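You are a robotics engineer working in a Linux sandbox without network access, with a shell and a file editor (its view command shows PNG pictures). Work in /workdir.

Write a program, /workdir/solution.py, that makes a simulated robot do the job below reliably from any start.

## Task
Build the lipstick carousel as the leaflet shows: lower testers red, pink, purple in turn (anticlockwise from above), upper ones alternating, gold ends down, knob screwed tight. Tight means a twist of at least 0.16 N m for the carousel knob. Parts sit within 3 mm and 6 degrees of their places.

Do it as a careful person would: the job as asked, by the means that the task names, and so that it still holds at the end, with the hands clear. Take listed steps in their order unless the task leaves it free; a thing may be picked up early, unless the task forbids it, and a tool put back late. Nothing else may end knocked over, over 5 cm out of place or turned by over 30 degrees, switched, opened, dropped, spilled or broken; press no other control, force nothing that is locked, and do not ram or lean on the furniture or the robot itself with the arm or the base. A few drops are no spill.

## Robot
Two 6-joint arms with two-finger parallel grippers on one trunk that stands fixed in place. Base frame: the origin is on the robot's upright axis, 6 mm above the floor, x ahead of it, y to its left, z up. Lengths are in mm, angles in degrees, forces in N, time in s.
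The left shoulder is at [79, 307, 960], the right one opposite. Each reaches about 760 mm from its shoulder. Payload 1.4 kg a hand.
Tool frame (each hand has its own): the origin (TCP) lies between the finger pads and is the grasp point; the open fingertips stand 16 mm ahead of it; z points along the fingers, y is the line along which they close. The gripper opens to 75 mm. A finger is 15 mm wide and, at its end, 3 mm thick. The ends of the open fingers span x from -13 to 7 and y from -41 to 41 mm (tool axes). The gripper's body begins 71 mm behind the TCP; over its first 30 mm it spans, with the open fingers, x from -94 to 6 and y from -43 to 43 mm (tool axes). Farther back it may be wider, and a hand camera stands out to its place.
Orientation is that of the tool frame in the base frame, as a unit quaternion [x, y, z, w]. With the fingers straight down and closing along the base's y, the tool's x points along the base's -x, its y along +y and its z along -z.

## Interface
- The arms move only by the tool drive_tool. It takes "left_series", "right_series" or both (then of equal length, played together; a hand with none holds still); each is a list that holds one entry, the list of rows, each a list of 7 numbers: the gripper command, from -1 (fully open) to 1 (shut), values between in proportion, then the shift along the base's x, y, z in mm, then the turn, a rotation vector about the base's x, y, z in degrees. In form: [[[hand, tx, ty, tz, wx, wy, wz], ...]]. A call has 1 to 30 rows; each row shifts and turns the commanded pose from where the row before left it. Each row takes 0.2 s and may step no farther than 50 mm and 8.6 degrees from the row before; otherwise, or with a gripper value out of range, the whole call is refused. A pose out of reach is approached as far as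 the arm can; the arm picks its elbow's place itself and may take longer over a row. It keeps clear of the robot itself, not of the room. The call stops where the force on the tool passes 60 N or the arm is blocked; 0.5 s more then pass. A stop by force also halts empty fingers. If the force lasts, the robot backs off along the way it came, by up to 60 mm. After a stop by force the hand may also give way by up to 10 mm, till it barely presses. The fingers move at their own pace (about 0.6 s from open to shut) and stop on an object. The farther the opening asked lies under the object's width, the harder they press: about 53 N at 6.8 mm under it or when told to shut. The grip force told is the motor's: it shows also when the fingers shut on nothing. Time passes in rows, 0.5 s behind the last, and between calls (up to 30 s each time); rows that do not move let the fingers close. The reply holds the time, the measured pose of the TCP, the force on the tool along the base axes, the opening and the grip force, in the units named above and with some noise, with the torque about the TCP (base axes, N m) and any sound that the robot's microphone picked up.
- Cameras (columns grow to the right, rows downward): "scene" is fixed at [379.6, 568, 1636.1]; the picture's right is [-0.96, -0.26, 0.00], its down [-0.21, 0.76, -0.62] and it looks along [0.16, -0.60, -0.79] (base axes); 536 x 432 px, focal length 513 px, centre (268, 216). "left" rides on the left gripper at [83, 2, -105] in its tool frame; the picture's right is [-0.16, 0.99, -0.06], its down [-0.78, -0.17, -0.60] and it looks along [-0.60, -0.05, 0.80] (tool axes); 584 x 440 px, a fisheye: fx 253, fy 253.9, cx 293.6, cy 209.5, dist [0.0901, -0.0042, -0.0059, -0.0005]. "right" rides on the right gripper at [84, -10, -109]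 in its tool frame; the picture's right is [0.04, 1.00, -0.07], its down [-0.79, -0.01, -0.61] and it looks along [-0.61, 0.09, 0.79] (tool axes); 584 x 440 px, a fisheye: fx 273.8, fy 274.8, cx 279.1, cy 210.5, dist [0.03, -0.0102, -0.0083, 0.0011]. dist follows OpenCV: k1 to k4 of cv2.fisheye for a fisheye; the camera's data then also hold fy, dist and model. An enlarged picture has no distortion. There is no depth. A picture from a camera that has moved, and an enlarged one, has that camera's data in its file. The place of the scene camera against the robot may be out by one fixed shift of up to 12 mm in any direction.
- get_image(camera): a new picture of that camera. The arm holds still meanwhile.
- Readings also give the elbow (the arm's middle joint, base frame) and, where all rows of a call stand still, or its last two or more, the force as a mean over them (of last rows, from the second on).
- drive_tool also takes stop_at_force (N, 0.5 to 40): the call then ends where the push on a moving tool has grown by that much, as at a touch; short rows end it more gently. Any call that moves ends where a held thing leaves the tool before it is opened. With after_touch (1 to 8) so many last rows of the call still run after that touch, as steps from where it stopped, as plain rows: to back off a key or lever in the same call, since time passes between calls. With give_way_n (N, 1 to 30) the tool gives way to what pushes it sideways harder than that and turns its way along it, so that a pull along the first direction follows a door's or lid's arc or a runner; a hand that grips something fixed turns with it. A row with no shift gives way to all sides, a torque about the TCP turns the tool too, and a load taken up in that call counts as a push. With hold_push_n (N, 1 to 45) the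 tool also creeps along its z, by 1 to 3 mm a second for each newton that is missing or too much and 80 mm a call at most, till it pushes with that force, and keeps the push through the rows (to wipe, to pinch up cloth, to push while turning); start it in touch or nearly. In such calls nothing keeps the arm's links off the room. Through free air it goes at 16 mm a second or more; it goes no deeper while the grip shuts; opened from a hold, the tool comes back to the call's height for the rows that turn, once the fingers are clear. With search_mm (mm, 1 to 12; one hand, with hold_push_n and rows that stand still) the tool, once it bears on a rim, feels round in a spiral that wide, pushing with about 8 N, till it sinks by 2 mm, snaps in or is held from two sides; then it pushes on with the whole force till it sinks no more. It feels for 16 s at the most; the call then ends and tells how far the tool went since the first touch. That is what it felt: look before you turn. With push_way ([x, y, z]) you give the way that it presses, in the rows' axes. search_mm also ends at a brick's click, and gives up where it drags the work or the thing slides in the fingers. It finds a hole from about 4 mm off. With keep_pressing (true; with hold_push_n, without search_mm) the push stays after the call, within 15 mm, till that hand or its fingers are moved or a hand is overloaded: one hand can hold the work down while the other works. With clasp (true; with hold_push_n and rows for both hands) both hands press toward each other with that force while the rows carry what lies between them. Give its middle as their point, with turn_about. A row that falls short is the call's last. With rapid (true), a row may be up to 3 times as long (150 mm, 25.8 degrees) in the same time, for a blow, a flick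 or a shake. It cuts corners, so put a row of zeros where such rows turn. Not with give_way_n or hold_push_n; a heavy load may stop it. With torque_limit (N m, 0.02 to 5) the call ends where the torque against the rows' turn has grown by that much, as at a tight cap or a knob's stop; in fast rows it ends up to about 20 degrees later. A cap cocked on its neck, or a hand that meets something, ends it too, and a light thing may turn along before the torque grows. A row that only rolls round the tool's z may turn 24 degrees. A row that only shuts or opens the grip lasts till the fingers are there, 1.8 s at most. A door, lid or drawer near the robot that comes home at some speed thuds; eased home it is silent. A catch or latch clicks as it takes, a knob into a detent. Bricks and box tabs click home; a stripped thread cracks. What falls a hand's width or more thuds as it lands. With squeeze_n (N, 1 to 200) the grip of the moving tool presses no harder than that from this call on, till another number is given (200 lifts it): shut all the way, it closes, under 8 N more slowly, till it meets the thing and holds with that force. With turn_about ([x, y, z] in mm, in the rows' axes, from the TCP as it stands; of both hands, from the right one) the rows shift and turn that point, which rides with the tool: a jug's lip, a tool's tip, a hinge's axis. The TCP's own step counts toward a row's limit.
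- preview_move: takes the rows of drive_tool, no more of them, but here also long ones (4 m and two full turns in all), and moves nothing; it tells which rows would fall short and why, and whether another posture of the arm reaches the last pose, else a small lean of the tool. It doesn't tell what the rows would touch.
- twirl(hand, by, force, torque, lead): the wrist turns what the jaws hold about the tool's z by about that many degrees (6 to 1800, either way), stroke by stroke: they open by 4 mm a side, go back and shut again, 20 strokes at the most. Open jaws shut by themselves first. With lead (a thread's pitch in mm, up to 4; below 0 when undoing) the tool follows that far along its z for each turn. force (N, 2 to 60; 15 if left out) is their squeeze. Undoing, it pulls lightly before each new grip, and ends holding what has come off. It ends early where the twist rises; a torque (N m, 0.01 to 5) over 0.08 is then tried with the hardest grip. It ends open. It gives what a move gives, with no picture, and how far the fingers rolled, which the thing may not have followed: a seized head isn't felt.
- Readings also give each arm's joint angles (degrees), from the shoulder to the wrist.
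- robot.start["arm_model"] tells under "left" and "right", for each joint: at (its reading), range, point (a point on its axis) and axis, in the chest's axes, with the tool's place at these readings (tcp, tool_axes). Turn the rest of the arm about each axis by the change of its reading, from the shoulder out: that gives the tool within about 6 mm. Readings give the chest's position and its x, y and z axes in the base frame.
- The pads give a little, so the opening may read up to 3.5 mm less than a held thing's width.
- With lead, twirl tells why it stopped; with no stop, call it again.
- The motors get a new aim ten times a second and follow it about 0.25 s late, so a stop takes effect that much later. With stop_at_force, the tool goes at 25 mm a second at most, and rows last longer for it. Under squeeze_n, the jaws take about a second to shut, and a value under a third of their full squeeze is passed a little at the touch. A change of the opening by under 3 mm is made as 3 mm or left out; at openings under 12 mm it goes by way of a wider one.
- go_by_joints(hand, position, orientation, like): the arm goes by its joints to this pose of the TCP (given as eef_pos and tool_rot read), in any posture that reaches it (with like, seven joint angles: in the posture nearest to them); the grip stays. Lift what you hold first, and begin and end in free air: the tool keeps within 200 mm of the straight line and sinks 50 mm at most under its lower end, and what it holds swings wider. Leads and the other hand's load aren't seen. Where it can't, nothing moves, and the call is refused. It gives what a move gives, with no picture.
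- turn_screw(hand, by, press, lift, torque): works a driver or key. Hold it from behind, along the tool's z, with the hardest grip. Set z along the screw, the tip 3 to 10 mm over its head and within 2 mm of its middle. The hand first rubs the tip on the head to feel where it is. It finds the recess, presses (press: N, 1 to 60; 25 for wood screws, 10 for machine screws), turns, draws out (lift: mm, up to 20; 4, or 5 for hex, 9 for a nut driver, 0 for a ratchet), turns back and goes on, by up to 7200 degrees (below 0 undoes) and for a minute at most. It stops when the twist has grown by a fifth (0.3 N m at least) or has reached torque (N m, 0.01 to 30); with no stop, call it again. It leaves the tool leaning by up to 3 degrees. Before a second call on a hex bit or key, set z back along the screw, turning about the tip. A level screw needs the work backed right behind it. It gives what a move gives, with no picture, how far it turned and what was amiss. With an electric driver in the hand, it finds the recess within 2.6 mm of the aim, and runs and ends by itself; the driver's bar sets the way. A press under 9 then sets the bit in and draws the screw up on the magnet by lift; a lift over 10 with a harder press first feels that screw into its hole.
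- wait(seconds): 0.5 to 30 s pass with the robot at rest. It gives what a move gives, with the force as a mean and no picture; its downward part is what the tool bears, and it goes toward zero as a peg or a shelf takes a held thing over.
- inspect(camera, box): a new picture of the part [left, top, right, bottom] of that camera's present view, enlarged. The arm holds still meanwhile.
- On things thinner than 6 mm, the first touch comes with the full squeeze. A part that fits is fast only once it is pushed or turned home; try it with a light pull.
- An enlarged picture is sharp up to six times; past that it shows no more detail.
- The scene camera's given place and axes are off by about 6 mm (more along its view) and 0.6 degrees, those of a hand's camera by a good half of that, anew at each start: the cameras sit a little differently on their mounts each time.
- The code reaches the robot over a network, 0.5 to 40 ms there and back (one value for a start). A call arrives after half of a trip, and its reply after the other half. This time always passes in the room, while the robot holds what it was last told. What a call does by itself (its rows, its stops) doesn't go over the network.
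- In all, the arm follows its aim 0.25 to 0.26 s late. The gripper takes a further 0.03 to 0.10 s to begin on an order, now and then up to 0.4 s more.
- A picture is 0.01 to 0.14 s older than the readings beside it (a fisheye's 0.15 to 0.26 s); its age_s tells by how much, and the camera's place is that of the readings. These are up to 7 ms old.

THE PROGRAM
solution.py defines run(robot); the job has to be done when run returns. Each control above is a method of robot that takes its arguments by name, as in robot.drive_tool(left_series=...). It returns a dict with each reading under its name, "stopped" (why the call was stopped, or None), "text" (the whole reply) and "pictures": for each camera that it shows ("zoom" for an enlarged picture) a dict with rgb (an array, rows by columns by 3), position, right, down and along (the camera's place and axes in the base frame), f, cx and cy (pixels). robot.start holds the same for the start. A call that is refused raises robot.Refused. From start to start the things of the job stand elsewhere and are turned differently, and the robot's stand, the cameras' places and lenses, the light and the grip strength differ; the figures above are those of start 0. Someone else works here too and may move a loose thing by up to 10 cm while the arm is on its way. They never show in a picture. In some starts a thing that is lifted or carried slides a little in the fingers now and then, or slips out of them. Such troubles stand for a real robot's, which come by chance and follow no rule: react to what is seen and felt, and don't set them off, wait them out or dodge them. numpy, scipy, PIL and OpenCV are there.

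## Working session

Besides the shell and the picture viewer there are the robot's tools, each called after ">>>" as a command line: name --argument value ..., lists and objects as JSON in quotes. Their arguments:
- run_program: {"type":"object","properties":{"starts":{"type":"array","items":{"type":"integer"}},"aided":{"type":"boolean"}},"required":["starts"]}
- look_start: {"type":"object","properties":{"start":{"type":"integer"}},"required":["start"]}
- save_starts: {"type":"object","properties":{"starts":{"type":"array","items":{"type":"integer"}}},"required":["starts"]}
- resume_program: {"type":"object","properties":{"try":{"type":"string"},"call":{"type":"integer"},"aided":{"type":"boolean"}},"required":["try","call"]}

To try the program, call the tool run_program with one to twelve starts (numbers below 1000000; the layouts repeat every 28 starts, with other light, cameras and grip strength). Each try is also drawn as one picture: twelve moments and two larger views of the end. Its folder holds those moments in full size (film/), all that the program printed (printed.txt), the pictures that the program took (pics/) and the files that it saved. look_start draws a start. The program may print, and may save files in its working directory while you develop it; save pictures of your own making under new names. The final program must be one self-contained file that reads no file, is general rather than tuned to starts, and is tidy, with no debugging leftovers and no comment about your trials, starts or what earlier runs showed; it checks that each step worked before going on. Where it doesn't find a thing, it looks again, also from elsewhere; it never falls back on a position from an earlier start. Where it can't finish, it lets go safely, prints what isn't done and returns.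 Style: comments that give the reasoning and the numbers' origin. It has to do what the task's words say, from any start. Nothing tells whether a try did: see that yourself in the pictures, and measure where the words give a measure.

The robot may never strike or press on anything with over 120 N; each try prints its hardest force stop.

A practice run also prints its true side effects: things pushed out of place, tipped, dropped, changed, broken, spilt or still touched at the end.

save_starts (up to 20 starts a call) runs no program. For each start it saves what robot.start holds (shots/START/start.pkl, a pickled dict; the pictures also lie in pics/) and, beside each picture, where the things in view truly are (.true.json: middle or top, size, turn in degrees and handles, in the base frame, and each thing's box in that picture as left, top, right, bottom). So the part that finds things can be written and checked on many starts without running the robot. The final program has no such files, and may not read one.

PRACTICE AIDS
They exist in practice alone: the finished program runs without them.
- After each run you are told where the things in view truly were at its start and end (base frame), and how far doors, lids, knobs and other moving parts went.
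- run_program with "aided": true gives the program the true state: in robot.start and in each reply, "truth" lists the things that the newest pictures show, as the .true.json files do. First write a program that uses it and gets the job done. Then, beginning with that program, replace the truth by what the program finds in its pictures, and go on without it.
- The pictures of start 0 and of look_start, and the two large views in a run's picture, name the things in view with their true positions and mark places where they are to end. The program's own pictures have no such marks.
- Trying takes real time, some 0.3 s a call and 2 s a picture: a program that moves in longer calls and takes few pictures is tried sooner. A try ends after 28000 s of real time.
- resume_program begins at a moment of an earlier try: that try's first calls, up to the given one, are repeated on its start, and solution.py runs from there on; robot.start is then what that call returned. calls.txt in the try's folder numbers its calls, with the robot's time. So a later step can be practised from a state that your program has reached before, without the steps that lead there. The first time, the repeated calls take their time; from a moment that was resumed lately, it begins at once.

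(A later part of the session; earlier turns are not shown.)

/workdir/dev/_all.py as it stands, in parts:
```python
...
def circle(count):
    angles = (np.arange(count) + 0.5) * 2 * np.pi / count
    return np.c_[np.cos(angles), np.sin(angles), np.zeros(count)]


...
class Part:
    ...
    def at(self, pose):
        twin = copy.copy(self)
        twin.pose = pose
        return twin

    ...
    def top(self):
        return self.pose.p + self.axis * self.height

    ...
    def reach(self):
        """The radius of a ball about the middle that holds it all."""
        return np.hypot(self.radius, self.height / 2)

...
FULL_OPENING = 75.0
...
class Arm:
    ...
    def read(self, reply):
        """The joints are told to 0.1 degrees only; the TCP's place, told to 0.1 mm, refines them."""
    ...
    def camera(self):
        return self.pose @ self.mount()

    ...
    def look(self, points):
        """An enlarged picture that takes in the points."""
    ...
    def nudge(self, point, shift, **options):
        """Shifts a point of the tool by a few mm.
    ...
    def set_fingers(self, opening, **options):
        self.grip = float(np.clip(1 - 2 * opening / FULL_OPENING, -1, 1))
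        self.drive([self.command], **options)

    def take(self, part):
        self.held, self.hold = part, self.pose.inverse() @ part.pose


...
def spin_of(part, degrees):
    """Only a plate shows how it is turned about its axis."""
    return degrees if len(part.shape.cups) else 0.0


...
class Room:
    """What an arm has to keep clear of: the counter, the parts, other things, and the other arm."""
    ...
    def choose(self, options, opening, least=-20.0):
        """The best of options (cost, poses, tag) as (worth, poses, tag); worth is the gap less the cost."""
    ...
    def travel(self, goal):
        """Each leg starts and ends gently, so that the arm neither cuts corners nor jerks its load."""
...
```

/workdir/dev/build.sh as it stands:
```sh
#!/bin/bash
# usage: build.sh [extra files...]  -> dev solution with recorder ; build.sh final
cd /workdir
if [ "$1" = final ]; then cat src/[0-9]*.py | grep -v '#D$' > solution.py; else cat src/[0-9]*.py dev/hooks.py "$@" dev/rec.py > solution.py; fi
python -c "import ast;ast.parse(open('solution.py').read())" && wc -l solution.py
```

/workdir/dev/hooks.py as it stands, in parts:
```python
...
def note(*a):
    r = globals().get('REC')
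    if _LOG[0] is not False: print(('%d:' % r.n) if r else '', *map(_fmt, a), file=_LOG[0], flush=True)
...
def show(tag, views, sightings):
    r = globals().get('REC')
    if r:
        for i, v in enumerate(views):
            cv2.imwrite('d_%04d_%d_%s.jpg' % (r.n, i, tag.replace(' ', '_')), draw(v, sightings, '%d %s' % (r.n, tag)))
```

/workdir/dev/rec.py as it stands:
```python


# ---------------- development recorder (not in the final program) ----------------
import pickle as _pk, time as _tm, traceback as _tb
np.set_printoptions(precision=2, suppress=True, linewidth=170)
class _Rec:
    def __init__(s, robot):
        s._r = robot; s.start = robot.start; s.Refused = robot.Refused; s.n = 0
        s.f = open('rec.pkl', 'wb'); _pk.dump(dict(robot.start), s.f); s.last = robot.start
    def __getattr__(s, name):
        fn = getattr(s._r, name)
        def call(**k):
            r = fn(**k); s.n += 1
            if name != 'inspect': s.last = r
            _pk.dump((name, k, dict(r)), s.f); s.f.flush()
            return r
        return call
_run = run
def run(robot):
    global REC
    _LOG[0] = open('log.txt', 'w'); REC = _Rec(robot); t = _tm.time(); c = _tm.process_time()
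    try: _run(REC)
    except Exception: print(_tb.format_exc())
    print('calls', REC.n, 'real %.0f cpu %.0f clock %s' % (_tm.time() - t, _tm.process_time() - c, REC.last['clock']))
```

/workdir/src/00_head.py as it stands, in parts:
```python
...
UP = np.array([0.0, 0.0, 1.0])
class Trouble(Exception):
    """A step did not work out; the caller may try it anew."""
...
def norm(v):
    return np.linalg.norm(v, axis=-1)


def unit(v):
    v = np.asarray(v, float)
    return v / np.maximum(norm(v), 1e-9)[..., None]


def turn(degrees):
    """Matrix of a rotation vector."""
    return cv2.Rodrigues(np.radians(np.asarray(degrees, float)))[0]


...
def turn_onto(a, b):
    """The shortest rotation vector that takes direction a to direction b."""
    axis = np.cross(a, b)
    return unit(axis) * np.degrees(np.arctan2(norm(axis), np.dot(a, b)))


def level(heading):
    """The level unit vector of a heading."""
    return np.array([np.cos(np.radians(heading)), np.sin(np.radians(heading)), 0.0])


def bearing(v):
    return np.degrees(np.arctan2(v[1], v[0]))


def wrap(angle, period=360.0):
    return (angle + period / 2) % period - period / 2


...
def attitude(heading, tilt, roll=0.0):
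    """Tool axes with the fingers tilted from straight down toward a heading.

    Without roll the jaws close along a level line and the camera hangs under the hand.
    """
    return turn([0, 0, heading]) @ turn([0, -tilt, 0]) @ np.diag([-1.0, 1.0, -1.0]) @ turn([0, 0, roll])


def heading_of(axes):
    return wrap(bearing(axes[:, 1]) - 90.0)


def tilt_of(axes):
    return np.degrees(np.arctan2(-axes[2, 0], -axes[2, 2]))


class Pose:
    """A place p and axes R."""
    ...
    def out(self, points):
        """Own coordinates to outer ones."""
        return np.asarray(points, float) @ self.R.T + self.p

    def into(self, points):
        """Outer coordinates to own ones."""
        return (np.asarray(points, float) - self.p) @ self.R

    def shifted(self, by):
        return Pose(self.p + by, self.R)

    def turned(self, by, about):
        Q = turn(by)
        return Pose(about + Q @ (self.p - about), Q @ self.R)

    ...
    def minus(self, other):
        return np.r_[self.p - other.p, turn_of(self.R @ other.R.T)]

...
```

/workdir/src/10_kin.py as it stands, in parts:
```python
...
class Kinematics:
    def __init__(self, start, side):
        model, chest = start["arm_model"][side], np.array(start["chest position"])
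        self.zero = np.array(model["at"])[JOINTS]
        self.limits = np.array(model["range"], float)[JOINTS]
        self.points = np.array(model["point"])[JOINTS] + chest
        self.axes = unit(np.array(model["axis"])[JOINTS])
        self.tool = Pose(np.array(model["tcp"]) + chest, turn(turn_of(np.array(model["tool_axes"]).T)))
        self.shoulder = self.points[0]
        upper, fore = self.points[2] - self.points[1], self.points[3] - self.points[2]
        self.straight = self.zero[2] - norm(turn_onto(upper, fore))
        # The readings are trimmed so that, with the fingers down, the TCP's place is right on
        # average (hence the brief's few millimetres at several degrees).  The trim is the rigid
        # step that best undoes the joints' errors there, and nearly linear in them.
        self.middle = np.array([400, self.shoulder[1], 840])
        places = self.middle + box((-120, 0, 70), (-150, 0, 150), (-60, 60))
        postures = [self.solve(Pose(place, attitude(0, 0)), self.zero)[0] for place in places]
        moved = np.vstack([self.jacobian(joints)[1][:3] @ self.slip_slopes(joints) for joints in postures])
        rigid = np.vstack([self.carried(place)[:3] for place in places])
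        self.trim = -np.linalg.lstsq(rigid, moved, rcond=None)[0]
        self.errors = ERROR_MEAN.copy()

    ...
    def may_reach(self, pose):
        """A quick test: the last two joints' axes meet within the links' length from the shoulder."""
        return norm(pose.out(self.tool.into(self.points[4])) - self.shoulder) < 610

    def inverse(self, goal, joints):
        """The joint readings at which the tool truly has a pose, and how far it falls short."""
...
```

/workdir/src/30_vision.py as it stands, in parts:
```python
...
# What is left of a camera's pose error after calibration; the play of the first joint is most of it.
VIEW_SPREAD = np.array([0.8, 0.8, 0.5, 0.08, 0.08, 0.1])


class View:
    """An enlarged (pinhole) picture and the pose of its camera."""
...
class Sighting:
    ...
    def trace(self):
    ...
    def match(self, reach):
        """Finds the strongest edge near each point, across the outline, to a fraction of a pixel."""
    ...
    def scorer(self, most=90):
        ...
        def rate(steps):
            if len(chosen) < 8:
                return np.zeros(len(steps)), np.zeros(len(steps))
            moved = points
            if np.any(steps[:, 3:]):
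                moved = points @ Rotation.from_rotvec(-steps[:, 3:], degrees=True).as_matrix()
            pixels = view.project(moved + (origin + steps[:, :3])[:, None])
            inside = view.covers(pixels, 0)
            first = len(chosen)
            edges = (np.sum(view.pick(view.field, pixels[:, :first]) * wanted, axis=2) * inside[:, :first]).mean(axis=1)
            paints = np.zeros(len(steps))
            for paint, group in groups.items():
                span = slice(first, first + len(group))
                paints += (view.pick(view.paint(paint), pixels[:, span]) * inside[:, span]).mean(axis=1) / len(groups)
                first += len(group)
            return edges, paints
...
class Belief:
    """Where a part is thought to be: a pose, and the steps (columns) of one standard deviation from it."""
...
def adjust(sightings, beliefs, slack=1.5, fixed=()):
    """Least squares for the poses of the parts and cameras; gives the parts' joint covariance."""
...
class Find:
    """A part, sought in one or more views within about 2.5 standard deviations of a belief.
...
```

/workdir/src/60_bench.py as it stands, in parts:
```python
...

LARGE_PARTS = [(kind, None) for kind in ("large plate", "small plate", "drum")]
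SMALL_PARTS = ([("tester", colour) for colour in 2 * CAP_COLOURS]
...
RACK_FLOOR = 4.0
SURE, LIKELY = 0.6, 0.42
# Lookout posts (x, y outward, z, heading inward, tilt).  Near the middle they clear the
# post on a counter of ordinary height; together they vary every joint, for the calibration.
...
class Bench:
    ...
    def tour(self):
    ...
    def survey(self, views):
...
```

```bash
cd /workdir && python - <<'E'
p='/workdir/src/10_kin.py';s=open(p).read()
s=s.replace("self.shoulder = self.points[0]","self.shoulder = np.r_[self.points[0, :2], self.points[1, 2]]")
s=s.replace('''        """A quick test: the last two joints' axes meet within the links' length from the shoulder."""
        return norm(pose.out(self.tool.into(self.points[4])) - self.shoulder) < 610''','''        """A quick test: the arm model's links are 610 mm long up to where the last two axes meet."""
        return norm(pose.out([-44, 0, -166]) - self.shoulder) < 610''')
open(p,'w').write(s)
p='/workdir/src/30_vision.py';s=open(p).read()
s=s.replace("            paints = np.zeros(len(steps))\n","            paints = np.full(len(steps), 0.0 if groups else 0.7)\n")
s=s.rstrip('\n')+'''


def measure(views, beliefs, others):
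    """Finds parts in each view, then fits all at once, so that their poses agree as seen from the first camera.

    Gives, for each part found, a twin at its pose with the best score it had.
    """
    finds = [Find([view], part, belief, others) for view in views for part, belief in beliefs.items()]
    note('   finds', [(str(f.original), len(f.sightings) and len(f.sightings[0].points), f.edges, f.fit, f.paints, f.score) for f in finds])  #D
    twins, sightings = {}, []
    for find in sorted(finds, key=lambda find: -find.score):
        if find.score > LIKELY:
            find.part.score = find.score
            find.sightings[0].part = twins.setdefault(find.original, find.part)
            sightings += find.sightings
    for slack in (200, 20, 4, 2.5, 1.5) if twins else ():
        for sighting in sightings if slack < 3 else ():
            sighting.trace()
            sighting.match(slack + 0.5)
        adjust(sightings, {twin: beliefs[part] for part, twin in twins.items()}, slack, fixed=views[:1])
    show(' '.join(map(str, beliefs)), views, sightings + [s for f in finds if f.score <= LIKELY for s in f.sightings])  #D
    note('   meas', [(str(p), t.pose.minus(beliefs[p].pose)) for p, t in twins.items()], [s.share() for s in sightings], views[-1].pose.minus(views[-1].expected))  #D
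    return twins


'''
s=s.replace('''VIEW_SPREAD = np.array([0.8, 0.8, 0.5, 0.08, 0.08, 0.1])
''','''VIEW_SPREAD = np.array([0.8, 0.8, 0.5, 0.08, 0.08, 0.1])
# Scores of a find: clutter stays under the second, and most true parts pass the first.
SURE, LIKELY = 0.6, 0.42
''')
open(p,'w').write(s)
p='/workdir/src/60_bench.py';s=open(p).read()
s=s.replace("SURE, LIKELY = 0.6, 0.42\n","")
open(p,'w').write(s)
E
cat > src/80_build.py <<'E'
# --------------------------------------------------------------------------
# Handling: taking a part, and putting it on the post or into a cup
# --------------------------------------------------------------------------

FINGERTIP = np.array([6.3, 0.0, 16.0])      # the corner that is lowest when the hand is tilted
# For each kind, the radius that is gripped, and how far below the top the fingertips reach.
GRIPS = {"ring": (16.9, 7.3), "large plate": (14, 12), "small plate": (14, 13), "spacer": (10.9, 14),
         "drum": (22, 13), "knob": (15, 13), "tester": (9.4, 18)}
TILTS = (45, 48, 42, 50, 38, 52, 34, 55, 57, 59, 62, 65, 68)
SWINGS = range(-72, 73, 8)      # the hand's heading against the line from the shoulder
STANDOFF = 45.0                 # back along the fingers by this much, they are clear above the part
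SQUEEZE = 15.0


def gripping(part, heading, tilt):
    """The tool's pose for a grip on an upright part; its axis runs just behind the fingertips' corner."""
    axes = attitude(heading, tilt)
    return Pose(part.top - GRIPS[part.kind][1] * part.scale * UP + 1.5 * level(heading) - axes @ FINGERTIP, axes)


def carrying(hold, base, heading, lean=0.0):
    """The tool's pose at which a held part stands upright on base, or leans back by some degrees."""
    axes = turn(turn_onto(hold.R[:, 2], UP))
    axes = turn([0, 0, heading - heading_of(axes)]) @ axes @ turn([0, -lean, 0])
    return Pose(base - axes @ hold.p, axes)


def backed(pose, by=STANDOFF):
    return pose.shifted(-by * pose.R[:, 2])


def width_of(part):
    return 2 * GRIPS[part.kind][0] * part.scale


def ball(middle, radius):
    return middle + radius * np.vstack([circle(8), UP, -UP])


class Builder:
    def __init__(self, bench):
        self.bench, self.foot = bench, bench.foot
        self.stack = [bench.foot]       # the foot and all that is mounted on it

    def headings(self, arm, place):
        """Headings for the hand at a place, each with its cost."""
        return [(0.03 * abs(swing), bearing(place - arm.kin.shoulder) + swing) for swing in SWINGS]

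    def seat(self):
        """Where the next part on the post comes to rest."""
        heights = [part.height for part in self.stack[1:] if not part.colour]
        return self.foot.pose.p + (10.5 * self.bench.scale + sum(heights)) * UP

    def shift_stack(self, shift):
        for part in self.stack:
            part.pose = part.pose.shifted(shift * [1, 1, 0])

    def spin_plate(self, plate, angle):
        for part in [plate, *plate.riders.values()]:
            part.pose = part.pose.turned([0, 0, angle], self.foot.pose.p)

    def watch(self, arm):
        """Puts an arm's camera beside the post, about square to the other hand's heading."""
        heading = -65 * arm.sign
        pose = Pose(self.foot.pose.p - 200 * level(heading) + 235 * UP, attitude(heading, 42))
        if norm(pose.p - arm.pose.p) > 15:
            Room(self.bench, arm).travel(pose)
        if arm.grip > -1:
            arm.set_fingers(FULL_OPENING)

    def best_place(self, arm, part, seats, hold):
        """The best way to set a held part on one of some seats, as (worth, poses, (seat, heading, lean))."""
        options = []
        for number, seat in seats.items():
            twin = part.at(Pose(seat))
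            # The post has to pass the gripper's body, and the camera has to stay off the counter: the lowest
            # ring can only be brought within some mm of its seat, leaning as far as its short bore lets it.
            for lean, drop in ((0, 0), (4, 0), (7, 4), (9, 6), (9, 9)) if part.kind == "ring" else ((0, 0),):
                for cost, heading in self.headings(arm, seat):
                    end = carrying(hold, seat + drop * UP, heading, lean)
                    entry = 30 if part.colour else self.foot.top[2] + 15 - seat[2]
                    options.append((cost + 0.1 * (lean + drop) + self.seat_cost(arm, seat),
                                    [end, backed(end), end.shifted(entry * UP)], (number, heading, lean, drop)))
        return Room(self.bench, arm, without=[part]).choose(options, width_of(part) + 14)

    def seat_cost(self, arm, seat):
        """Cups on the hand's side of the post are best seen and reached."""
        return 0.03 * (seat - self.foot.pose.p)[:2] @ unit((seat - arm.kin.shoulder)[:2])

    def plan(self, part, seats):
        """The arm and the grip by which a part is best brought to one of some seats."""
        best = (-20.0, None, None)
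        for rank, arm in enumerate(sorted(self.bench.arms, key=lambda arm: norm(part.pose.p - arm.kin.shoulder))):
            room = Room(self.bench, arm)
            for tilt in TILTS:
                extra = rank + 0.04 * abs(tilt - 45)
                options = [(cost + extra, [gripping(part, heading, tilt), backed(gripping(part, heading, tilt))], None)
                           for cost, heading in self.headings(arm, part.pose.p)]
                worth, poses, _ = room.choose(options, width_of(part) + 14, best[0] + 0.2)
                if poses:
                    worth = min(worth, self.best_place(arm, part, seats, poses[0].inverse() @ part.pose)[0] - extra)
                    if worth > best[0]:
                        best = (worth, arm, poses[0])
        note('plan', part, part.pose.p, best[0], best[1] and best[1].side, best[2])  #D
        if not best[1]:
            raise Trouble(f"the {part} cannot be gripped where it is")
        return best[1:]

    def sight_loose(self, arm, part, aside):
        view = arm.look(ball(part.middle, part.reach + 2 * aside))
        belief = Belief(part.pose, aside, 0.7, 1.5 if part.colour else 0.2, spin_of(part, 2))
        twin = measure([view], {part: belief}, self.bench.parts).get(part)
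        if not twin:
            raise Trouble(f"the {part} is not where it was")
        part.pose = twin.pose
        check(part)  #D

    def pick(self, part, seats):
        arm, grip = self.plan(part, seats)
        heading, tilt = heading_of(grip.R), tilt_of(grip.R)
        self.watch(arm.other)
        arm.set_fingers(width_of(part) + 14)
        Room(self.bench, arm).travel(backed(grip))
        self.sight_loose(arm, part, 2.5)
        arm.follow([gripping(part, heading, tilt)])
        for _ in range(3):
            self.sight_loose(arm, part, 1.2)
            miss = gripping(part, heading, tilt).out(FINGERTIP) - arm.pose.out(FINGERTIP)
            note(' grip miss', miss @ turn([0, 0, heading]))  #D
            if np.all(np.abs(miss @ turn([0, 0, heading])) < (1.5, 1.0, 1.0)):
                break
            arm.nudge(arm.pose.p, miss)
        arm.set_fingers(0, squeeze_n=SQUEEZE)
        note(' gripped', arm.opening, width_of(part))  #D
        if not -4.5 < arm.opening - width_of(part) < 2:
            raise Trouble(f"the fingers did not close on the {part}")
        arm.take(part)
        arm.hold.p[1] -= arm.hold.out(part.height * UP)[1]
        arm.follow([arm.pose.shifted(30 * UP)], 6)
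        return arm

    def sight_fit(self, arm, target, mouth, doubt):
        """Measures the held part and the thing that takes it, with both cameras; gives that thing's twin."""
        part = arm.held
        points = np.vstack([ball(part.middle, part.reach), ball(mouth, 30 if part.colour else 15)])
        views = [arm.look(points), arm.other.look(points)]
        views[1].spread = 2 * VIEW_SPREAD
        beliefs = {part: Belief(part.pose, doubt, doubt, 1.5 * doubt, spin_of(part, 2), arm.pose.p),
                   target: Belief(target.pose, 2 * doubt, 0.8, 0.4 if part.colour else 0.1, spin_of(target, 3 * doubt))}
        twins = measure(views, beliefs, self.bench.parts)
        for thing in beliefs:
            if thing not in twins:
                raise Trouble(f"the {thing} is not seen where it should be")
        part.pose = twins[part].pose
        arm.take(part)
        check(part, twins[target])  #D
        self.shift_stack(twins[target].pose.p - target.pose.p)
        if part.colour:
            self.spin_plate(target, twins[target].pose.minus(target.pose)[5])
        return twins[target]

    def line_up(self, arm, target, mouth, height, heading):
        """Brings the held part upright to that height over a point (in the target's own frame)."""
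        part = arm.held
        Room(self.bench, arm).travel(carrying(arm.hold, target.pose.out(mouth) + 15 * UP, heading))
        for attempt in range(6):
            goal = self.sight_fit(arm, target, target.pose.out(mouth), 0.5 if attempt else 1.2).pose.out(mouth)
            miss = goal + height * UP - part.pose.p
            note(' line-up miss', miss @ turn([0, 0, heading]), 'lean', part.lean)  #D
            if norm(miss[:2]) < 0.9 and abs(miss[2]) < 2 and part.lean < 1.5:
                return goal
            if norm(miss) > 3 or part.lean > 1.2:
                arm.follow([carrying(arm.hold, goal + height * UP, heading)], 5)
            else:
                arm.nudge(part.pose.p, miss)
        raise Trouble(f"the {part} could not be lined up")

    def let_go(self, arm):
        part, arm.held = arm.held, None
        arm.set_fingers(width_of(part) + 14)
        arm.follow([backed(arm.pose)])

    def put_on_post(self, arm):
        part = arm.held
        _, poses, way = self.best_place(arm, part, {0: self.seat()}, arm.hold)
        if not poses:
            raise Trouble(f"the {part} cannot be set down as it is held")
        _, heading, lean, drop = way
        note('put', part, way)  #D
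        tip = self.line_up(arm, self.foot, self.foot.height * UP, 4, heading)
        arm.nudge(part.pose.p, tip - 6 * UP - part.pose.p, free=False)
        seat = np.r_[tip[:2], self.seat()[2] + drop]
        arm.follow([carrying(arm.hold, tip - 25 * UP, heading), carrying(arm.hold, (tip + seat) / 2, heading, lean),
                    carrying(arm.hold, seat, heading, lean)][0 if seat[2] < tip[2] - 60 else 2:], 6, free=False)
        self.let_go(arm)
        part.pose = Pose(self.seat(), turn(turn_onto(part.axis, UP)) @ part.pose.R)
        part.riders = {}
        self.verify(arm, part)

    def verify(self, arm, part):
        points = ball(part.middle, part.reach + 10)
        views = [arm.look(points), arm.other.look(points)]
        views[1].spread = 2 * VIEW_SPREAD
        twin = measure(views, {part: Belief(part.pose, 2, 1, 0.5, spin_of(part, 5))}, self.bench.parts).get(part)
        if not twin:
            raise Trouble(f"the {part} is not in its place")
        check(twin)  #D
        self.stack.append(part)

    def empty_cups(self, plate, colour, order):
        """The cups that a tester of this colour may take, given those that are filled."""
        cups = plate.pose.out(plate.scale * plate.shape.cups)
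        return {i: cup for i, cup in enumerate(cups) if i not in plate.riders
                and all(order[(order.index(rider.colour) + i - j) % len(order)] == colour
                        for j, rider in plate.riders.items())}

    def put_in_cup(self, arm, plate, number):
        part, cup = arm.held, plate.scale * plate.shape.cups[number]
        part.sunk = -1.0
        _, poses, way = self.best_place(arm, part, {number: plate.pose.out(cup)}, arm.hold)
        if not poses:
            raise Trouble(f"the {part} cannot be set down as it is held")
        note('put', part, way)  #D
        heading, depth = way[1], 16 * plate.scale
        rim = self.line_up(arm, plate, cup + depth * UP, 3.5, heading)
        arm.nudge(part.pose.p, rim - 5 * UP - part.pose.p, free=False)
        arm.follow([carrying(arm.hold, rim - (depth - 0.5) * UP, heading)], 4, free=False)
        self.let_go(arm)
        part.pose = Pose(plate.pose.out(cup))
        self.verify(arm, part)
        plate.riders[number] = part

    def swing(self, arm, plate, angle):
        """Turns a plate by up to 70 degrees: the fingers stand loosely round a tester and lead it along."""
        post, options = self.foot.pose.p, []
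        for share in (1.0, 0.7, 0.4):
            for tester in plate.riders.values():
                for tilt, follow in itertools.product((45, 52), (0.5, 0.8)):
                    poses = []
                    for step in np.linspace(0, share * angle, 5):
                        there = tester.at(tester.pose.turned([0, 0, step], post))
                        ahead = bearing(post - arm.kin.shoulder)
                        poses.append(gripping(there, ahead + follow * wrap(bearing(post - there.pose.p) - ahead), tilt))
                    cost = 10 * (1 - share) + self.seat_cost(arm, poses[2].p) + 0.04 * tilt + follow
                    options.append((cost, [backed(poses[0]), *poses, backed(poses[-1])], (tester, share * angle)))
        opening = width_of(tester) + 8
        _, poses, way = Room(self.bench, arm, without=plate.riders.values()).choose(options, opening)
        if not poses:
            raise Trouble(f"the {plate} cannot be turned")
        note('swing', angle, way[0], way[1])  #D
        arm.set_fingers(width_of(tester) + 14)
        Room(self.bench, arm).travel(poses[0])
        arm.follow(poses[1:2])
        arm.set_fingers(width_of(tester) + 4)
        arm.follow(poses[2:-1], 5, free=False)
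        arm.set_fingers(width_of(tester) + 14)
        arm.follow(poses[-1:])
        self.spin_plate(plate, way[1])
        points = ball(plate.middle, plate.reach)
        views = [arm.look(points), arm.other.look(points)]
        twin = measure(views, {plate: Belief(plate.pose, 2, 0.8, 0.4, 5)}, self.bench.parts).get(plate)
        if not twin:
            raise Trouble(f"the {plate} is not seen where it should be")
        self.shift_stack(twin.pose.p - plate.pose.p)
        self.spin_plate(plate, twin.pose.minus(plate.pose)[5])

    def loose(self, kind, colour=None):
        return [part for part in self.bench.parts if (part.kind, part.colour) == (kind, colour) and part not in self.stack]

    def mount(self, kind):
        part = min(self.loose(kind), key=lambda part: min(norm(part.pose.p - arm.kin.shoulder) for arm in self.bench.arms))
        self.put_on_post(self.pick(part, {0: self.seat()}))
        return part

    def fill(self, plate, order):
        count, arm = len(plate.shape.cups), self.bench.right
        near = bearing(arm.kin.shoulder - self.foot.pose.p)
        offset = lambda i: wrap(bearing(plate.pose.R @ plate.shape.cups[i]) - near)
        first = min(range(count), key=lambda i: abs(offset(i) - 25))
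        for number in (first - np.arange(count)) % count:
            while abs(offset(number)) > 58:
                self.swing(arm, plate, np.clip(25 - offset(number), -90, 90))
            seats = {number: plate.pose.out(plate.scale * plate.shape.cups[number])}
            part = min(self.loose("tester", order[number % len(order)]), key=lambda part: norm(part.pose.p - arm.kin.shoulder))
            self.put_in_cup(self.pick(part, seats), plate, number)


def run(robot):
    bench = Bench(robot)
    bench.survey(bench.tour())
    builder = Builder(bench)
    builder.mount("ring")
    builder.fill(builder.mount("large plate"), ("red", "pink", "purple"))
    builder.mount("spacer")
    builder.mount("ring")
    builder.fill(builder.mount("small plate"), ("brown", "orange"))
    builder.mount("drum")
E
cat >> dev/hooks.py <<'E'
_KN={'carousel foot':'foot','thrust ring':'ring','large carousel plate':'large plate','small carousel plate':'small plate','spacer tube':'spacer','sign drum':'drum','carousel knob':'knob'}
def check(*parts):
    r = globals().get('REC')
    for p in parts:
        c = [t for t in (getattr(r, 'truth', None) or []) if _KN.get(t['name'], t['name'].replace('lipstick ', '')) == str(p)]
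        if c:
            t = min(c, key=lambda t: norm(p.middle - t['centre']))
            note('     TRUTH', p, t['centre'], 'tilt', t['tilt'], 'yaw', t['yaw'], 'est-true', p.middle - t['centre'], 'lean', p.lean)
E
python - <<'E'
p='/workdir/dev/rec.py';s=open(p).read()
s=s.replace("            if name != 'inspect': s.last = r\n","            if name != 'inspect': s.last = r\n            else: s.truth = r.get('truth')\n")
open(p,'w').write(s)
E
dev/build.sh
```

```text
1796 solution.py
```

>>> run_program --starts '[28]' --aided true

```text
start 28: the program ran to its end; ended at 156 s after 125 calls; force stops 0; side effects: lc stick4 is still touched; picture: runs/011_start28/film.png
truly, at the start (base frame, mm): carousel foot middle [533.0, -36.0, 845.0], turned -87.0 degrees; thrust ring middle [674.0, -44.0, 739.0], turned -90.0 degrees; thrust ring middle [703.0, 241.0, 739.0], turned -109.0 degrees; large carousel plate middle [478.0, 149.0, 753.0], turned -77.0 degrees; spacer tube middle [457.0, 265.0, 760.0], turned -95.0 degrees; small carousel plate middle [627.0, 168.0, 753.0], turned -82.0 degrees; sign drum middle [635.0, -180.0, 758.0], turned -122.0 degrees; red lipstick tester middle [410.0, -289.0, 774.0], turned 86.0 degrees; pink lipstick tester middle [466.0, -258.0, 774.0], turned -71.0 degrees; purple lipstick tester middle [441.0, -164.0, 774.0], turned 49.0 degrees; red lipstick tester middle [487.0, -175.0, 774.0], turned -133.0 degrees; pink lipstick tester middle [431.0, -205.0, 774.0], turned -39.0 degrees; purple lipstick tester middle [445.0, -342.0, 774.0], turned -148.0 degrees; orange lipstick tester middle [476.0, -217.0, 774.0], turned -49.0 degrees; brown lipstick tester middle [420.0, -247.0, 774.0], turned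 110.0 degrees; orange lipstick tester middle [399.0, -330.0, 774.0], turned 44.0 degrees
truly, at the end (base frame, mm): carousel foot middle [533.0, -36.0, 845.0], turned -87.0 degrees; thrust ring middle [674.0, -44.0, 739.0], turned -90.0 degrees; thrust ring middle [533.0, -36.0, 757.0], turned -143.0 degrees; large carousel plate middle [533.0, -36.0, 781.0], turned -97.0 degrees; spacer tube middle [457.0, 265.0, 760.0], turned -95.0 degrees; small carousel plate middle [627.0, 168.0, 753.0], turned -82.0 degrees; sign drum middle [635.0, -180.0, 758.0], turned -122.0 degrees; red lipstick tester middle [410.0, -288.0, 774.0], turned 86.0 degrees; pink lipstick tester middle [466.0, -258.0, 774.0], turned -71.0 degrees; purple lipstick tester middle [441.0, -163.0, 774.0], turned 49.0 degrees; red lipstick tester middle [486.0, -174.0, 774.0], turned -132.0 degrees; pink lipstick tester middle [532.0, -82.0, 818.0], turned -24.0 degrees; purple lipstick tester middle [445.0, -341.0, 774.0], turned -148.0 degrees; orange lipstick tester middle [476.0, -216.0, 774.0], turned -49.0 degrees; brown lipstick tester middle [420.0, -246.0, 774.0], turned 110.0 degrees; orange lipstick tester middle [399.0, -330.0, 774.0], turned 44.0 degrees
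Traceback (most recent call last):
  File "solution.py", line 1794, in run
    try: _run(REC)
         ~~~~^^^^^
  File "solution.py", line 1732, in run
    builder.fill(builder.mount("large plate"), ("red", "pink", "purple"))
    ~~~~~~~~~~~~^^^^^^^^^^^^^^^^^^^^^^^^^^^^^^^^^^^^^^^^^^^^^^^^^^^^^^^^^
  File "solution.py", line 1724, in fill
    self.put_in_cup(self.pick(part, seats), plate, number)
    ~~~~~~~~~~~~~~~^^^^^^^^^^^^^^^^^^^^^^^^^^^^^^^^^^^^^^^
  File "solution.py", line 1664, in put_in_cup
    rim = self.line_up(arm, plate, cup + depth * UP, 3.5, heading)
  File "solution.py", line 1615, in line_up
    raise Trouble(f"the {part} could not be lined up")
<run_path>.Trouble: the pink tester could not be lined up

calls 125 real 223 cpu 31 clock 156.5
```

```bash
cd /workdir && grep -v search runs/011_start28/log.txt | tail -n +21 | cut -c1-220
```

```text
38: calib 17 [0.39 0.39 0.65 0.23 0.73 0.13] 0.80 99.80 739.88
38: calib 17 [0.54 0.64 0.23 0.16 0.07 0.05] 0.79 99.54 740.38
38: calib 42 [0.35 0.85 0.19 0.12 0.13 0.13] 0.81 100.81 735.83
38: calib 93 [0.25 0.40 0.23 0.05 0.04 0.06] 0.81 101.22 734.50
38: plan ring [702.73 240.39 734.50] 1.19 left <[696.1 241.  751.3] h-5.3 t50.0>
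39:   move right 17 <[ 450.2 -217.4  971.4] h65.1 t41.9> miss [0.10 -0.27 0.69 -0.57 -0.07 0.34] F [-1.30 0.00 -0.80] op 75.00
41:   move left 21 <[663.9 244.5 782.2] h-5.2 t50.2> miss [0.06 -0.10 0.60 -0.31 0.03 -0.05] F [-0.50 0.10 1.00] op 48.00
42:    finds ((ring 188 0.82 0.85 0.51 0.75))
42:    meas ((ring [-2.19 1.14 0.48 0.07 -0.03 -0.00])) (0.85) [0.00 -0.00 -0.00 -0.00 0.00 -0.00]
42:      TRUTH ring (703.00 241.00 739.00) tilt 0 yaw -109.00 est-true [-2.46 0.52 0.54] lean 0.08
43:   move left 4 <[692.4 241.8 751.6] h-5.5 t49.9> miss [0.11 0.25 -0.51 0.16 0.06 0.18] F [-1.30 -0.30 0.50] op 48.00
44:    finds ((ring 194 0.83 0.93 0.53 0.78))
44:    meas ((ring [0.45 -0.24 -0.45 0.05 0.07 0.00])) (0.93) [-0.00 0.00 0.00 -0.00 -0.00 0.00]
44:      TRUTH ring (703.00 241.00 739.00) tilt 0 yaw -109.00 est-true [-2.00 0.28 0.08] lean 0.13
44:  grip miss [1.95 0.31 -0.24]
45:   move left 1 <[695.2 241.8 753.6] h-5.4 t50.7> miss [-0.02 0.16 0.09 -0.05 -0.01 0.01] F [-0.80 -0.70 -0.20] op 48.00
46:    finds ((ring 194 0.85 0.93 0.50 0.78))
46:    meas ((ring [0.04 0.18 0.10 0.06 0.01 -0.00])) (0.94) [-0.00 -0.00 -0.00 -0.00 0.00 -0.00]
46:      TRUTH ring (703.00 241.00 739.00) tilt 0 yaw -109.00 est-true [-1.96 0.46 0.18] lean 0.19
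46:  grip miss [-1.04 0.11 -2.23]
47:   move left 1 <[692.6 242.  749.8] h-5.4 t50.0> miss [0.05 -0.03 -0.10 -0.27 0.05 -0.00] F [-1.40 0.30 1.40] op 48.00
48:    finds ((ring 194 0.84 0.93 0.51 0.78))
48:    meas ((ring [-0.31 -0.08 -1.44 0.02 0.08 0.00])) (0.94) [0.00 0.00 0.00 -0.00 -0.00 0.00]
48:      TRUTH ring (703.00 241.00 739.00) tilt 0 yaw -109.00 est-true [-2.26 0.37 -1.26] lean 0.24
48:  grip miss [1.42 0.04 0.27]
49:  gripped 32.40 34.21
50:   move left 6 <[688.6 242.  771. ] h-5.4 t48.4> miss [0.04 -0.81 0.26 -1.02 0.08 -0.10] F [-1.00 0.90 -0.50] op 32.40
50: put ring (0 -35.28 7 4)
51:   move left 23 <[530.5 -31.1 989.4] h-35.1 t50.4> miss [0.24 -0.48 0.89 -0.15 0.17 -0.13] F [-0.20 -1.30 -0.20] op 32.40
53:    finds ((ring 156 0.79 0.86 0.50 0.74) (foot 54 0.60 0.69 0.70 0.65) (ring 101 0.82 0.80 0.55 0.75) (foot 41 0.68 0.93 0.70 0.75))
53:    meas ((ring [2.24 -1.64 1.33 -0.12 0.01 -0.00]) (foot [0.40 -0.07 1.36 0.00 -0.01 -0.00])) (0.84 0.83 0.89 0.63) [1.52 2.92 0.42 0.11 -0.09 -0.03]
53:      TRUTH ring (538.00 -38.00 978.00) tilt 0 yaw -143.00 est-true [1.08 0.82 -0.02] lean 0.44
53:      TRUTH foot (533.00 -36.00 845.00) tilt 0 yaw -87.00 est-true [0.89 0.68 1.80] lean 0.04
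53:  line-up miss [-5.32 -1.53 -12.30] lean 0.44
54:   move left 3 <[526.3 -28.3 976.2] h-35.3 t50.1> miss [0.19 -0.08 -0.08 0.15 0.18 0.11] F [0.80 -0.90 0.90] op 32.40
56:    finds ((ring 157 0.79 0.91 0.50 0.75) (foot 48 0.37 0.62 0.70 0.50) (ring 113 0.73 0.88 0.54 0.72) (foot 43 0.72 0.98 0.70 0.78))
56:    meas ((foot [-0.60 0.17 1.28 -0.03 -0.00 -0.00]) (ring [-0.14 0.11 0.01 0.16 -0.06 -0.00])) (0.98 0.92 0.91 0.62) [0.67 1.91 0.81 0.06 -0.02 0.01]
56:      TRUTH ring (534.00 -35.00 964.00) tilt 0 yaw -143.00 est-true [0.70 0.77 0.77] lean 0.15
56:      TRUTH foot (533.00 -36.00 845.00) tilt 0 yaw -87.00 est-true [0.31 0.91 1.72] lean 0.01
56:  line-up miss [-0.66 -1.53 0.83] lean 0.15
57:   move left 1 <[524.1 -29.1 976.8] h-35.9 t50.0> miss [0.14 0.15 -0.27 0.11 0.22 0.10] F [1.20 -0.60 -0.40] op 32.40
59:    finds ((ring 156 0.79 0.91 0.50 0.75) (foot 47 0.27 0.62 0.70 0.42) (ring 116 0.71 0.83 0.57 0.71) (foot 43 0.70 0.91 0.70 0.75))
59:    meas ((foot [0.01 -0.28 2.26 0.01 -0.01 -0.00]) (ring [-0.24 0.19 0.01 0.04 0.06 -0.00])) (0.84 0.91 0.87 0.60) [0.63 1.60 1.43 0.13 -0.07 0.00]
59:      TRUTH ring (532.00 -36.00 965.00) tilt 0 yaw -144.00 est-true [0.15 1.02 0.41] lean 0.30
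59:      TRUTH foot (533.00 -36.00 845.00) tilt 0 yaw -87.00 est-true [0.29 0.56 2.70] lean 0.04
59:  line-up miss [1.22 0.23 1.18] lean 0.30
60:   move left 1 <[525.6 -29.6 977.6] h-35.9 t50.5> miss [0.11 -0.03 -0.12 0.25 0.07 0.00] F [0.40 0.00 -0.10] op 32.40
62:    finds ((ring 157 0.78 0.89 0.50 0.74) (foot 61 0.48 0.69 0.70 0.59) (ring 113 0.72 0.82 0.54 0.71) (foot 43 0.71 0.93 0.70 0.77))
62:    meas ((foot [0.19 0.45 1.30 -0.03 -0.01 -0.00]) (ring [0.06 -0.02 0.01 -0.07 -0.02 -0.00])) (0.89 0.90 0.84 0.67) [0.98 2.53 0.63 0.08 -0.03 0.00]
62:      TRUTH ring (533.00 -37.00 966.00) tilt 0 yaw -144.00 est-true [0.75 1.41 0.22] lean 0.43
62:      TRUTH foot (533.00 -36.00 845.00) tilt 0 yaw -87.00 est-true [0.50 1.08 1.74] lean 0.01
62:  line-up miss [-0.63 0.40 -0.60] lean 0.43
63:   move left 4 <[525.5 -28.  971.2] h-35.9 t49.6> miss [0.13 0.51 -0.12 -0.02 0.22 0.20] F [1.40 -1.30 0.10] op 32.40
65:   move left 36 <[523.8 -28.2 769.4] h-35.3 t57.5> miss [-0.02 0.80 -0.38 -0.04 -0.04 0.06] F [-3.20 3.40 3.30] op 32.40
67:   move left 4 <[494.1  -8.1 798.2] h-35.4 t59.0> miss [-0.10 0.32 -0.45 0.78 -0.02 0.03] F [1.50 -1.80 -1.60] op 48.40
69:    finds ((ring 158 0.55 0.50 0.43 0.52) (ring 139 0.77 0.61 0.27 0.59))
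69:    meas ((ring [-1.42 -0.23 1.73 0.78 -0.51 0.00])) (0.63 0.47) [-0.26 1.54 -1.94 -0.28 0.15 0.07]
69:      TRUTH ring (533.00 -36.00 757.00) tilt 0 yaw -143.00 est-true [-0.94 0.79 -4.98] lean 0.93
69: plan large plate [477.88 148.89 734.40] 3.58 left <[469.4 151.9 772.3] h-19.9 t59.0>
71:   move left 13 <[434.1 164.6 799.4] h-20.5 t59.5> miss [0.21 0.75 -0.11 -0.12 0.66 0.50] F [0.50 0.50 0.30] op 42.40
72:    finds ((large plate 412 0.75 0.76 1.00 0.81))
72:    meas ((large plate [-1.91 0.90 1.36 0.06 -0.06 0.06])) (0.77) [0.00 -0.00 -0.00 0.00 0.00 -0.00]
72:      TRUTH large plate (478.00 149.00 753.00) tilt 0 yaw -77.00 est-true [-2.05 0.77 0.98] lean 0.10
73:   move left 4 <[467.7 153.8 773.7] h-19.7 t58.9> miss [0.07 0.08 0.05 -0.27 -0.16 0.03] F [0.40 0.80 0.70] op 42.40
74:    finds ((large plate 343 0.74 0.62 0.93 0.75))
74:    meas ((large plate [0.18 -0.36 -0.33 0.14 0.12 -0.16])) (0.62) [-0.00 0.00 0.00 -0.00 -0.00 0.00]
74:      TRUTH large plate (478.00 149.00 753.00) tilt 0 yaw -77.00 est-true [-1.83 0.36 0.65] lean 0.21
74:  grip miss [0.53 -1.43 -0.27]
75:   move left 1 <[467.7 151.9 773.7] h-20.1 t59.2> miss [0.01 -0.01 -0.04 0.15 0.11 -0.10] F [-0.20 -0.30 1.10] op 42.40
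76:    finds ((large plate 342 0.73 0.62 0.95 0.75))
76:    meas ((large plate [-0.20 -0.02 -0.62 0.00 0.04 0.09])) (0.62) [0.00 0.00 0.00 -0.00 -0.00 0.00]
76:      TRUTH large plate (478.00 149.00 753.00) tilt 0 yaw -77.00 est-true [-2.02 0.34 0.03] lean 0.22
76:  grip miss [-0.28 0.47 -0.95]
77:  gripped 28.40 28.34
78:   move left 6 <[462.  154.6 795.1] h-20.0 t57.4> miss [0.11 -0.40 -0.29 -1.16 0.00 -0.02] F [-0.40 -0.60 -0.90] op 28.40
78: put large plate (0 -35.26 0 0)
79:   move left 17 <[ 528.8  -25.8 1003.8] h-34.7 t59.1> miss [0.30 -0.15 -0.76 0.66 0.04 -0.08] F [-1.30 2.40 -1.90] op 27.80
81:    finds ((large plate 336 0.63 0.44 0.87 0.63) (foot 39 0.77 0.82 0.70 0.77) (large plate 432 0.75 0.64 0.94 0.77) (foot 39 0.83 0.97 0.70 0.84))
81:    meas ((foot [1.80 0.82 -0.09 0.00 0.02 0.00]) (large plate [0.13 -0.48 -0.47 -0.63 0.07 -4.40])) (0.97 0.82 0.64 0.53) [0.88 -0.16 -0.54 0.11 -0.05 -0.10]
81:      TRUTH large plate (534.00 -33.00 984.00) tilt 1 yaw -97.00 est-true [1.95 2.07 -0.53] lean 0.64
81:      TRUTH foot (533.00 -36.00 845.00) tilt 0 yaw -87.00 est-true [2.36 1.85 0.34] lean 0.04
81:  line-up miss [1.42 -2.79 -5.58] lean 0.64
82:   move left 2 <[528.9 -28.2 997.4] h-35.1 t59.1> miss [0.10 -0.05 -0.09 0.10 -0.06 0.02] F [-1.20 1.60 -1.40] op 27.80
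84:    finds ((large plate 318 0.77 0.54 0.80 0.72) (foot 36 0.83 0.86 0.70 0.81) (large plate 417 0.78 0.58 0.94 0.76) (foot 33 0.82 0.88 0.70 0.81))
84:    meas ((foot [-1.60 -1.65 -0.08 0.01 -0.00 -0.00]) (large plate [0.08 -0.11 0.02 0.07 0.12 -0.25])) (0.86 0.91 0.57 0.54) [0.37 -0.38 -0.22 0.13 -0.06 0.01]
84:      TRUTH large plate (535.00 -34.00 978.00) tilt 0 yaw -97.00 est-true [1.19 0.64 -0.88] lean 0.17
84:      TRUTH foot (533.00 -36.00 845.00) tilt 0 yaw -87.00 est-true [0.70 0.19 0.36] lean 0.04
84:  line-up miss [-0.54 -3.52 0.79] lean 0.17
85:   move left 1 <[526.6 -30.9 997.8] h-35.2 t59.1> miss [-0.06 -0.18 0.32 -0.32 -0.17 0.07] F [-0.60 0.00 -1.60] op 27.80
87:    finds ((large plate 318 0.78 0.57 0.80 0.73) (foot 36 0.82 0.86 0.70 0.81) (large plate 433 0.80 0.60 0.97 0.78) (foot 33 0.72 0.91 0.70 0.77))
87:    meas ((foot [0.35 0.68 0.03 -0.02 0.01 0.00]) (large plate [-0.03 -0.05 -0.11 0.26 -0.01 -0.22])) (0.86 0.56 0.97 0.54) [1.24 1.31 0.50 0.11 -0.06 0.01]
87:      TRUTH large plate (533.00 -37.00 977.00) tilt 0 yaw -97.00 est-true [0.89 0.87 0.40] lean 0.49
87:      TRUTH foot (533.00 -36.00 845.00) tilt 0 yaw -87.00 est-true [1.08 0.92 0.47] lean 0.01
87:  line-up miss [-0.33 0.85 0.61] lean 0.49
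88:   move left 1 <[526.7 -30.6 997.8] h-35.1 t59.0> miss [0.15 -0.09 -0.01 0.08 0.13 0.00] F [-0.10 -0.30 -1.40] op 27.80
90:    finds ((large plate 318 0.78 0.58 0.81 0.73) (foot 36 0.80 0.86 0.70 0.80) (large plate 434 0.78 0.58 0.96 0.76) (foot 31 0.82 0.94 0.70 0.82))
90:    meas ((foot [-0.22 -0.20 0.02 -0.01 0.02 0.00]) (large plate [0.10 -0.03 0.05 -0.12 -0.03 0.10])) (0.97 0.86 0.54 0.54) [0.71 0.17 0.13 0.16 -0.04 0.00]
90:      TRUTH large plate (533.00 -36.00 977.00) tilt 0 yaw -97.00 est-true [1.12 0.20 0.36] lean 0.43
90:      TRUTH foot (533.00 -36.00 845.00) tilt 0 yaw -87.00 est-true [0.89 0.71 0.46] lean 0.03
90:  line-up miss [-0.35 0.17 0.65] lean 0.43
91:   move left 4 <[527.  -30.3 987.5] h-35.1 t57.7> miss [-0.01 -0.17 0.22 -0.39 -0.05 0.10] F [-0.60 -0.30 -1.70] op 27.80
93:   move left 34 <[526.7 -29.7 800.6] h-35.1 t59.8> miss [-0.06 1.09 -0.44 -0.16 -0.08 -0.08] F [-2.20 1.80 2.70] op 27.80
95:   move left 4 <[498.2  -9.1 829.1] h-35.1 t61.1> miss [-0.07 0.47 0.00 0.88 -0.02 -0.07] F [0.60 -0.40 -1.00] op 42.80
97:    finds ((large plate 351 0.26 0.34 0.44 0.33) (large plate 665 0.86 0.70 0.99 0.85))
97:    meas ((large plate [-0.68 -2.10 2.47 0.05 -0.06 -0.58])) (0.74) [0.43 1.34 -2.47 -0.29 0.13 0.01]
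97:      TRUTH large plate (533.00 -36.00 780.00) tilt 0 yaw -98.00 est-true [0.16 -1.37 -4.46] lean 0.08
97: plan pink tester [431.13 -205.52 738.90] 2.75 left <[ 422.2 -198.6  803.4] h-37.7 t68.0>
99:   move left 14 <[ 390.4 -172.1  823.3] h-37.8 t68.2> miss [0.18 0.46 -0.22 0.03 0.15 0.26] F [-0.30 0.90 1.70] op 33.80
100:    finds ((pink tester 119 0.80 0.89 0.72 0.80))
100:    meas ((pink tester [0.45 1.20 1.74 0.01 0.49 -0.00])) (0.87) [-0.00 -0.00 -0.00 0.00 0.00 -0.00]
100:      TRUTH pink tester (431.00 -205.00 774.00) tilt 0 yaw -39.00 est-true [0.76 0.79 2.07] lean 0.35
101:   move left 4 <[ 424.1 -197.9  807.5] h-37.7 t68.5> miss [0.08 0.16 -0.13 0.49 0.12 -0.00] F [-1.20 0.10 0.50] op 33.80
102:    finds ((pink tester 136 0.72 0.88 0.54 0.72))
102:    meas ((pink tester [-0.39 0.12 0.21 0.28 0.25 -0.00])) (0.88) [0.00 -0.00 -0.00 0.00 0.00 0.00]
102:      TRUTH pink tester (431.00 -205.00 774.00) tilt 0 yaw -39.00 est-true [0.53 0.75 2.28] lean 0.55
102:  grip miss [-1.01 -0.26 -2.30]
103:   move left 1 <[ 423.3 -196.9  804.6] h-37.9 t67.9> miss [-0.19 -0.05 0.02 -0.10 -0.10 0.10] F [-0.60 1.90 0.50] op 33.80
104:    finds ((pink tester 138 0.71 0.80 0.48 0.68))
104:    meas ((pink tester [0.17 0.42 -0.04 0.28 0.33 -0.00])) (0.80) [-0.00 -0.00 0.00 -0.00 -0.00 -0.00]
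104:      TRUTH pink tester (431.00 -205.00 774.00) tilt 0 yaw -39.00 est-true [0.91 1.00 2.23] lean 0.95
104:  grip miss [0.73 -0.15 0.72]
105:  gripped 18.60 19.03
106:   move left 6 <[ 421.4 -195.1  828.5] h-38.1 t66.8> miss [-0.08 -0.29 -0.09 -0.61 0.06 0.09] F [0.20 0.30 -0.10] op 18.60
106: put pink tester (4 -23.66 0 0)
107:   move left 15 <[517.2 -84.2 854.1] h-23.8 t69.0> miss [-0.07 -0.16 0.23 0.27 -0.03 0.24] F [0.10 -0.50 -0.40] op 18.60
109:    finds ((pink tester 100 0.72 0.76 0.61 0.71) (large plate 481 0.14 0.28 0.99 0.28) (pink tester 131 0.80 0.78 0.89 0.82) (large plate 719 0.77 0.50 0.96 0.73))
109:    meas ((pink tester [1.20 -0.04 0.23 0.19 -1.23 0.00]) (large plate [3.07 5.15 3.73 0.14 -0.25 -0.80])) (0.74 0.53 0.71) [3.23 6.60 -1.13 -0.12 0.07 0.01]
109:      TRUTH pink tester (527.00 -90.00 825.00) tilt 1 yaw -25.00 est-true [1.48 0.91 1.65] lean 1.57
109:      TRUTH large plate (533.00 -36.00 780.00) tilt 0 yaw -98.00 est-true [3.85 5.85 -3.20] lean 0.29
109:  line-up miss [-2.65 6.18 -9.07] lean 1.57
110:   move left 3 <[519.5 -77.6 847.4] h-23.7 t68.0> miss [-0.02 0.13 -0.06 0.32 -0.08 0.23] F [0.00 0.10 0.60] op 18.60
112:    finds ((pink tester 104 0.69 0.76 0.61 0.70) (large plate 471 -0.00 0.16 0.92 0.00) (pink tester 137 0.79 0.64 0.89 0.77) (large plate 722 0.57 0.40 0.87 0.58))
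112:    meas ((pink tester [0.13 0.06 -0.01 0.26 0.11 0.00]) (large plate [0.35 0.97 2.43 0.40 -0.28 0.54])) (0.70 0.77 0.42) [1.69 4.00 -0.01 -0.06 0.01 0.01]
112:      TRUTH pink tester (529.00 -84.00 818.00) tilt 0 yaw -25.00 est-true [1.43 1.31 1.65] lean 0.34
112:      TRUTH large plate (533.00 -36.00 780.00) tilt 0 yaw -98.00 est-true [4.20 6.74 -4.51] lean 0.49
112:  line-up miss [-0.68 0.91 -3.61] lean 0.34
113:   move left 1 <[520.  -77.  847.4] h-23.5 t68.5> miss [-0.09 0.27 -0.15 0.53 -0.27 -0.04] F [0.10 -0.70 0.70] op 18.60
115:    finds ((pink tester 106 0.68 0.66 0.60 0.67) (large plate 479 0.01 0.15 0.89 0.06) (pink tester 138 0.80 0.64 0.98 0.80) (large plate 736 0.56 0.33 0.88 0.55))
115:    meas ((pink tester [0.66 -0.31 0.09 -0.26 -0.62 0.00]) (large plate [0.46 1.45 2.94 0.54 -0.01 -0.68])) (0.71 0.76 0.34) [2.27 4.29 0.69 0.00 -0.04 0.01]
115:      TRUTH pink tester (530.00 -84.00 818.00) tilt 1 yaw -24.00 est-true [1.36 1.46 1.87] lean 1.33
115:      TRUTH large plate (533.00 -36.00 780.00) tilt 0 yaw -98.00 est-true [4.74 8.15 -3.99] lean 0.54
115:  line-up miss [-2.85 2.02 -3.42] lean 1.33
116:   move left 1 <[521.3 -76.8 848.1] h-23.5 t67.9> miss [-0.02 0.03 0.29 0.45 -0.07 -0.28] F [-0.10 -1.00 0.90] op 18.60
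118:    finds ((pink tester 102 0.71 0.75 0.61 0.71) (large plate 470 0.00 0.13 0.98 0.02) (pink tester 139 0.82 0.58 0.98 0.79) (large plate 747 0.63 0.38 0.90 0.61))
118:    meas ((pink tester [-0.28 0.13 -0.08 0.18 0.36 -0.00]) (large plate [0.61 0.79 2.90 0.74 -0.30 0.23])) (0.64 0.79 0.41) [3.21 6.29 -0.08 -0.05 -0.03 0.00]
118:      TRUTH pink tester (531.00 -84.00 818.00) tilt 1 yaw -24.00 est-true [1.21 1.64 2.37] lean 0.58
118:      TRUTH large plate (533.00 -36.00 780.00) tilt 0 yaw -98.00 est-true [5.25 8.88 -4.03] lean 0.80
118:  line-up miss [-2.56 2.64 -4.16] lean 0.58
119:   move left 2 <[521.3 -75.5 846.9] h-23.7 t68.2> miss [-0.01 0.03 0.09 0.58 0.01 -0.04] F [0.40 -0.60 1.40] op 18.60
121:    finds ((pink tester 106 0.71 0.70 0.61 0.69) (large plate 465 0.04 0.18 0.95 0.14) (pink tester 140 0.78 0.66 0.95 0.78) (large plate 747 0.50 0.35 0.78 0.52))
121:    meas ((pink tester [-0.31 0.17 0.02 0.14 0.19 -0.00]) (large plate [0.93 -0.03 1.56 0.39 -0.54 0.28])) (0.69 0.80 0.34) [1.74 3.84 0.61 0.08 0.03 0.04]
121:      TRUTH pink tester (531.00 -83.00 818.00) tilt 1 yaw -25.00 est-true [1.25 2.04 1.25] lean 0.48
121:      TRUTH large plate (533.00 -36.00 780.00) tilt 1 yaw -98.00 est-true [6.11 8.96 -5.38] lean 0.66
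121:  line-up miss [-1.10 1.68 -4.10] lean 0.48
122:   move left 1 <[521.7 -75.4 846.5] h-23.8 t68.3> miss [-0.07 0.27 0.03 0.24 0.04 0.08] F [-0.30 -0.50 1.20] op 18.60
124:    finds ((pink tester 106 0.70 0.76 0.62 0.70) (large plate 468 0.01 0.17 0.90 0.08) (pink tester 140 0.76 0.66 0.96 0.78) (large plate 752 0.44 0.27 0.90 0.46))
124:    meas ((pink tester [0.44 -0.25 -0.05 -0.09 -0.02 -0.00]) (large plate [-0.95 -0.13 0.68 0.36 -0.17 -0.60])) (0.71 0.75 0.27) [1.78 3.92 0.05 0.06 -0.08 -0.02]
124:      TRUTH pink tester (532.00 -82.00 818.00) tilt 1 yaw -25.00 est-true [1.08 0.97 0.80] lean 0.58
124:      TRUTH large plate (533.00 -36.00 780.00) tilt 1 yaw -97.00 est-true [5.28 8.84 -6.25] lean 0.40
124:  line-up miss [-3.20 0.80 -4.45] lean 0.58
125:   move left 2 <[521.4 -75.2 846.6] h-23.5 t68.3> miss [0.03 0.20 0.30 0.16 -0.10 -0.20] F [-0.40 -0.20 1.30] op 18.60
```

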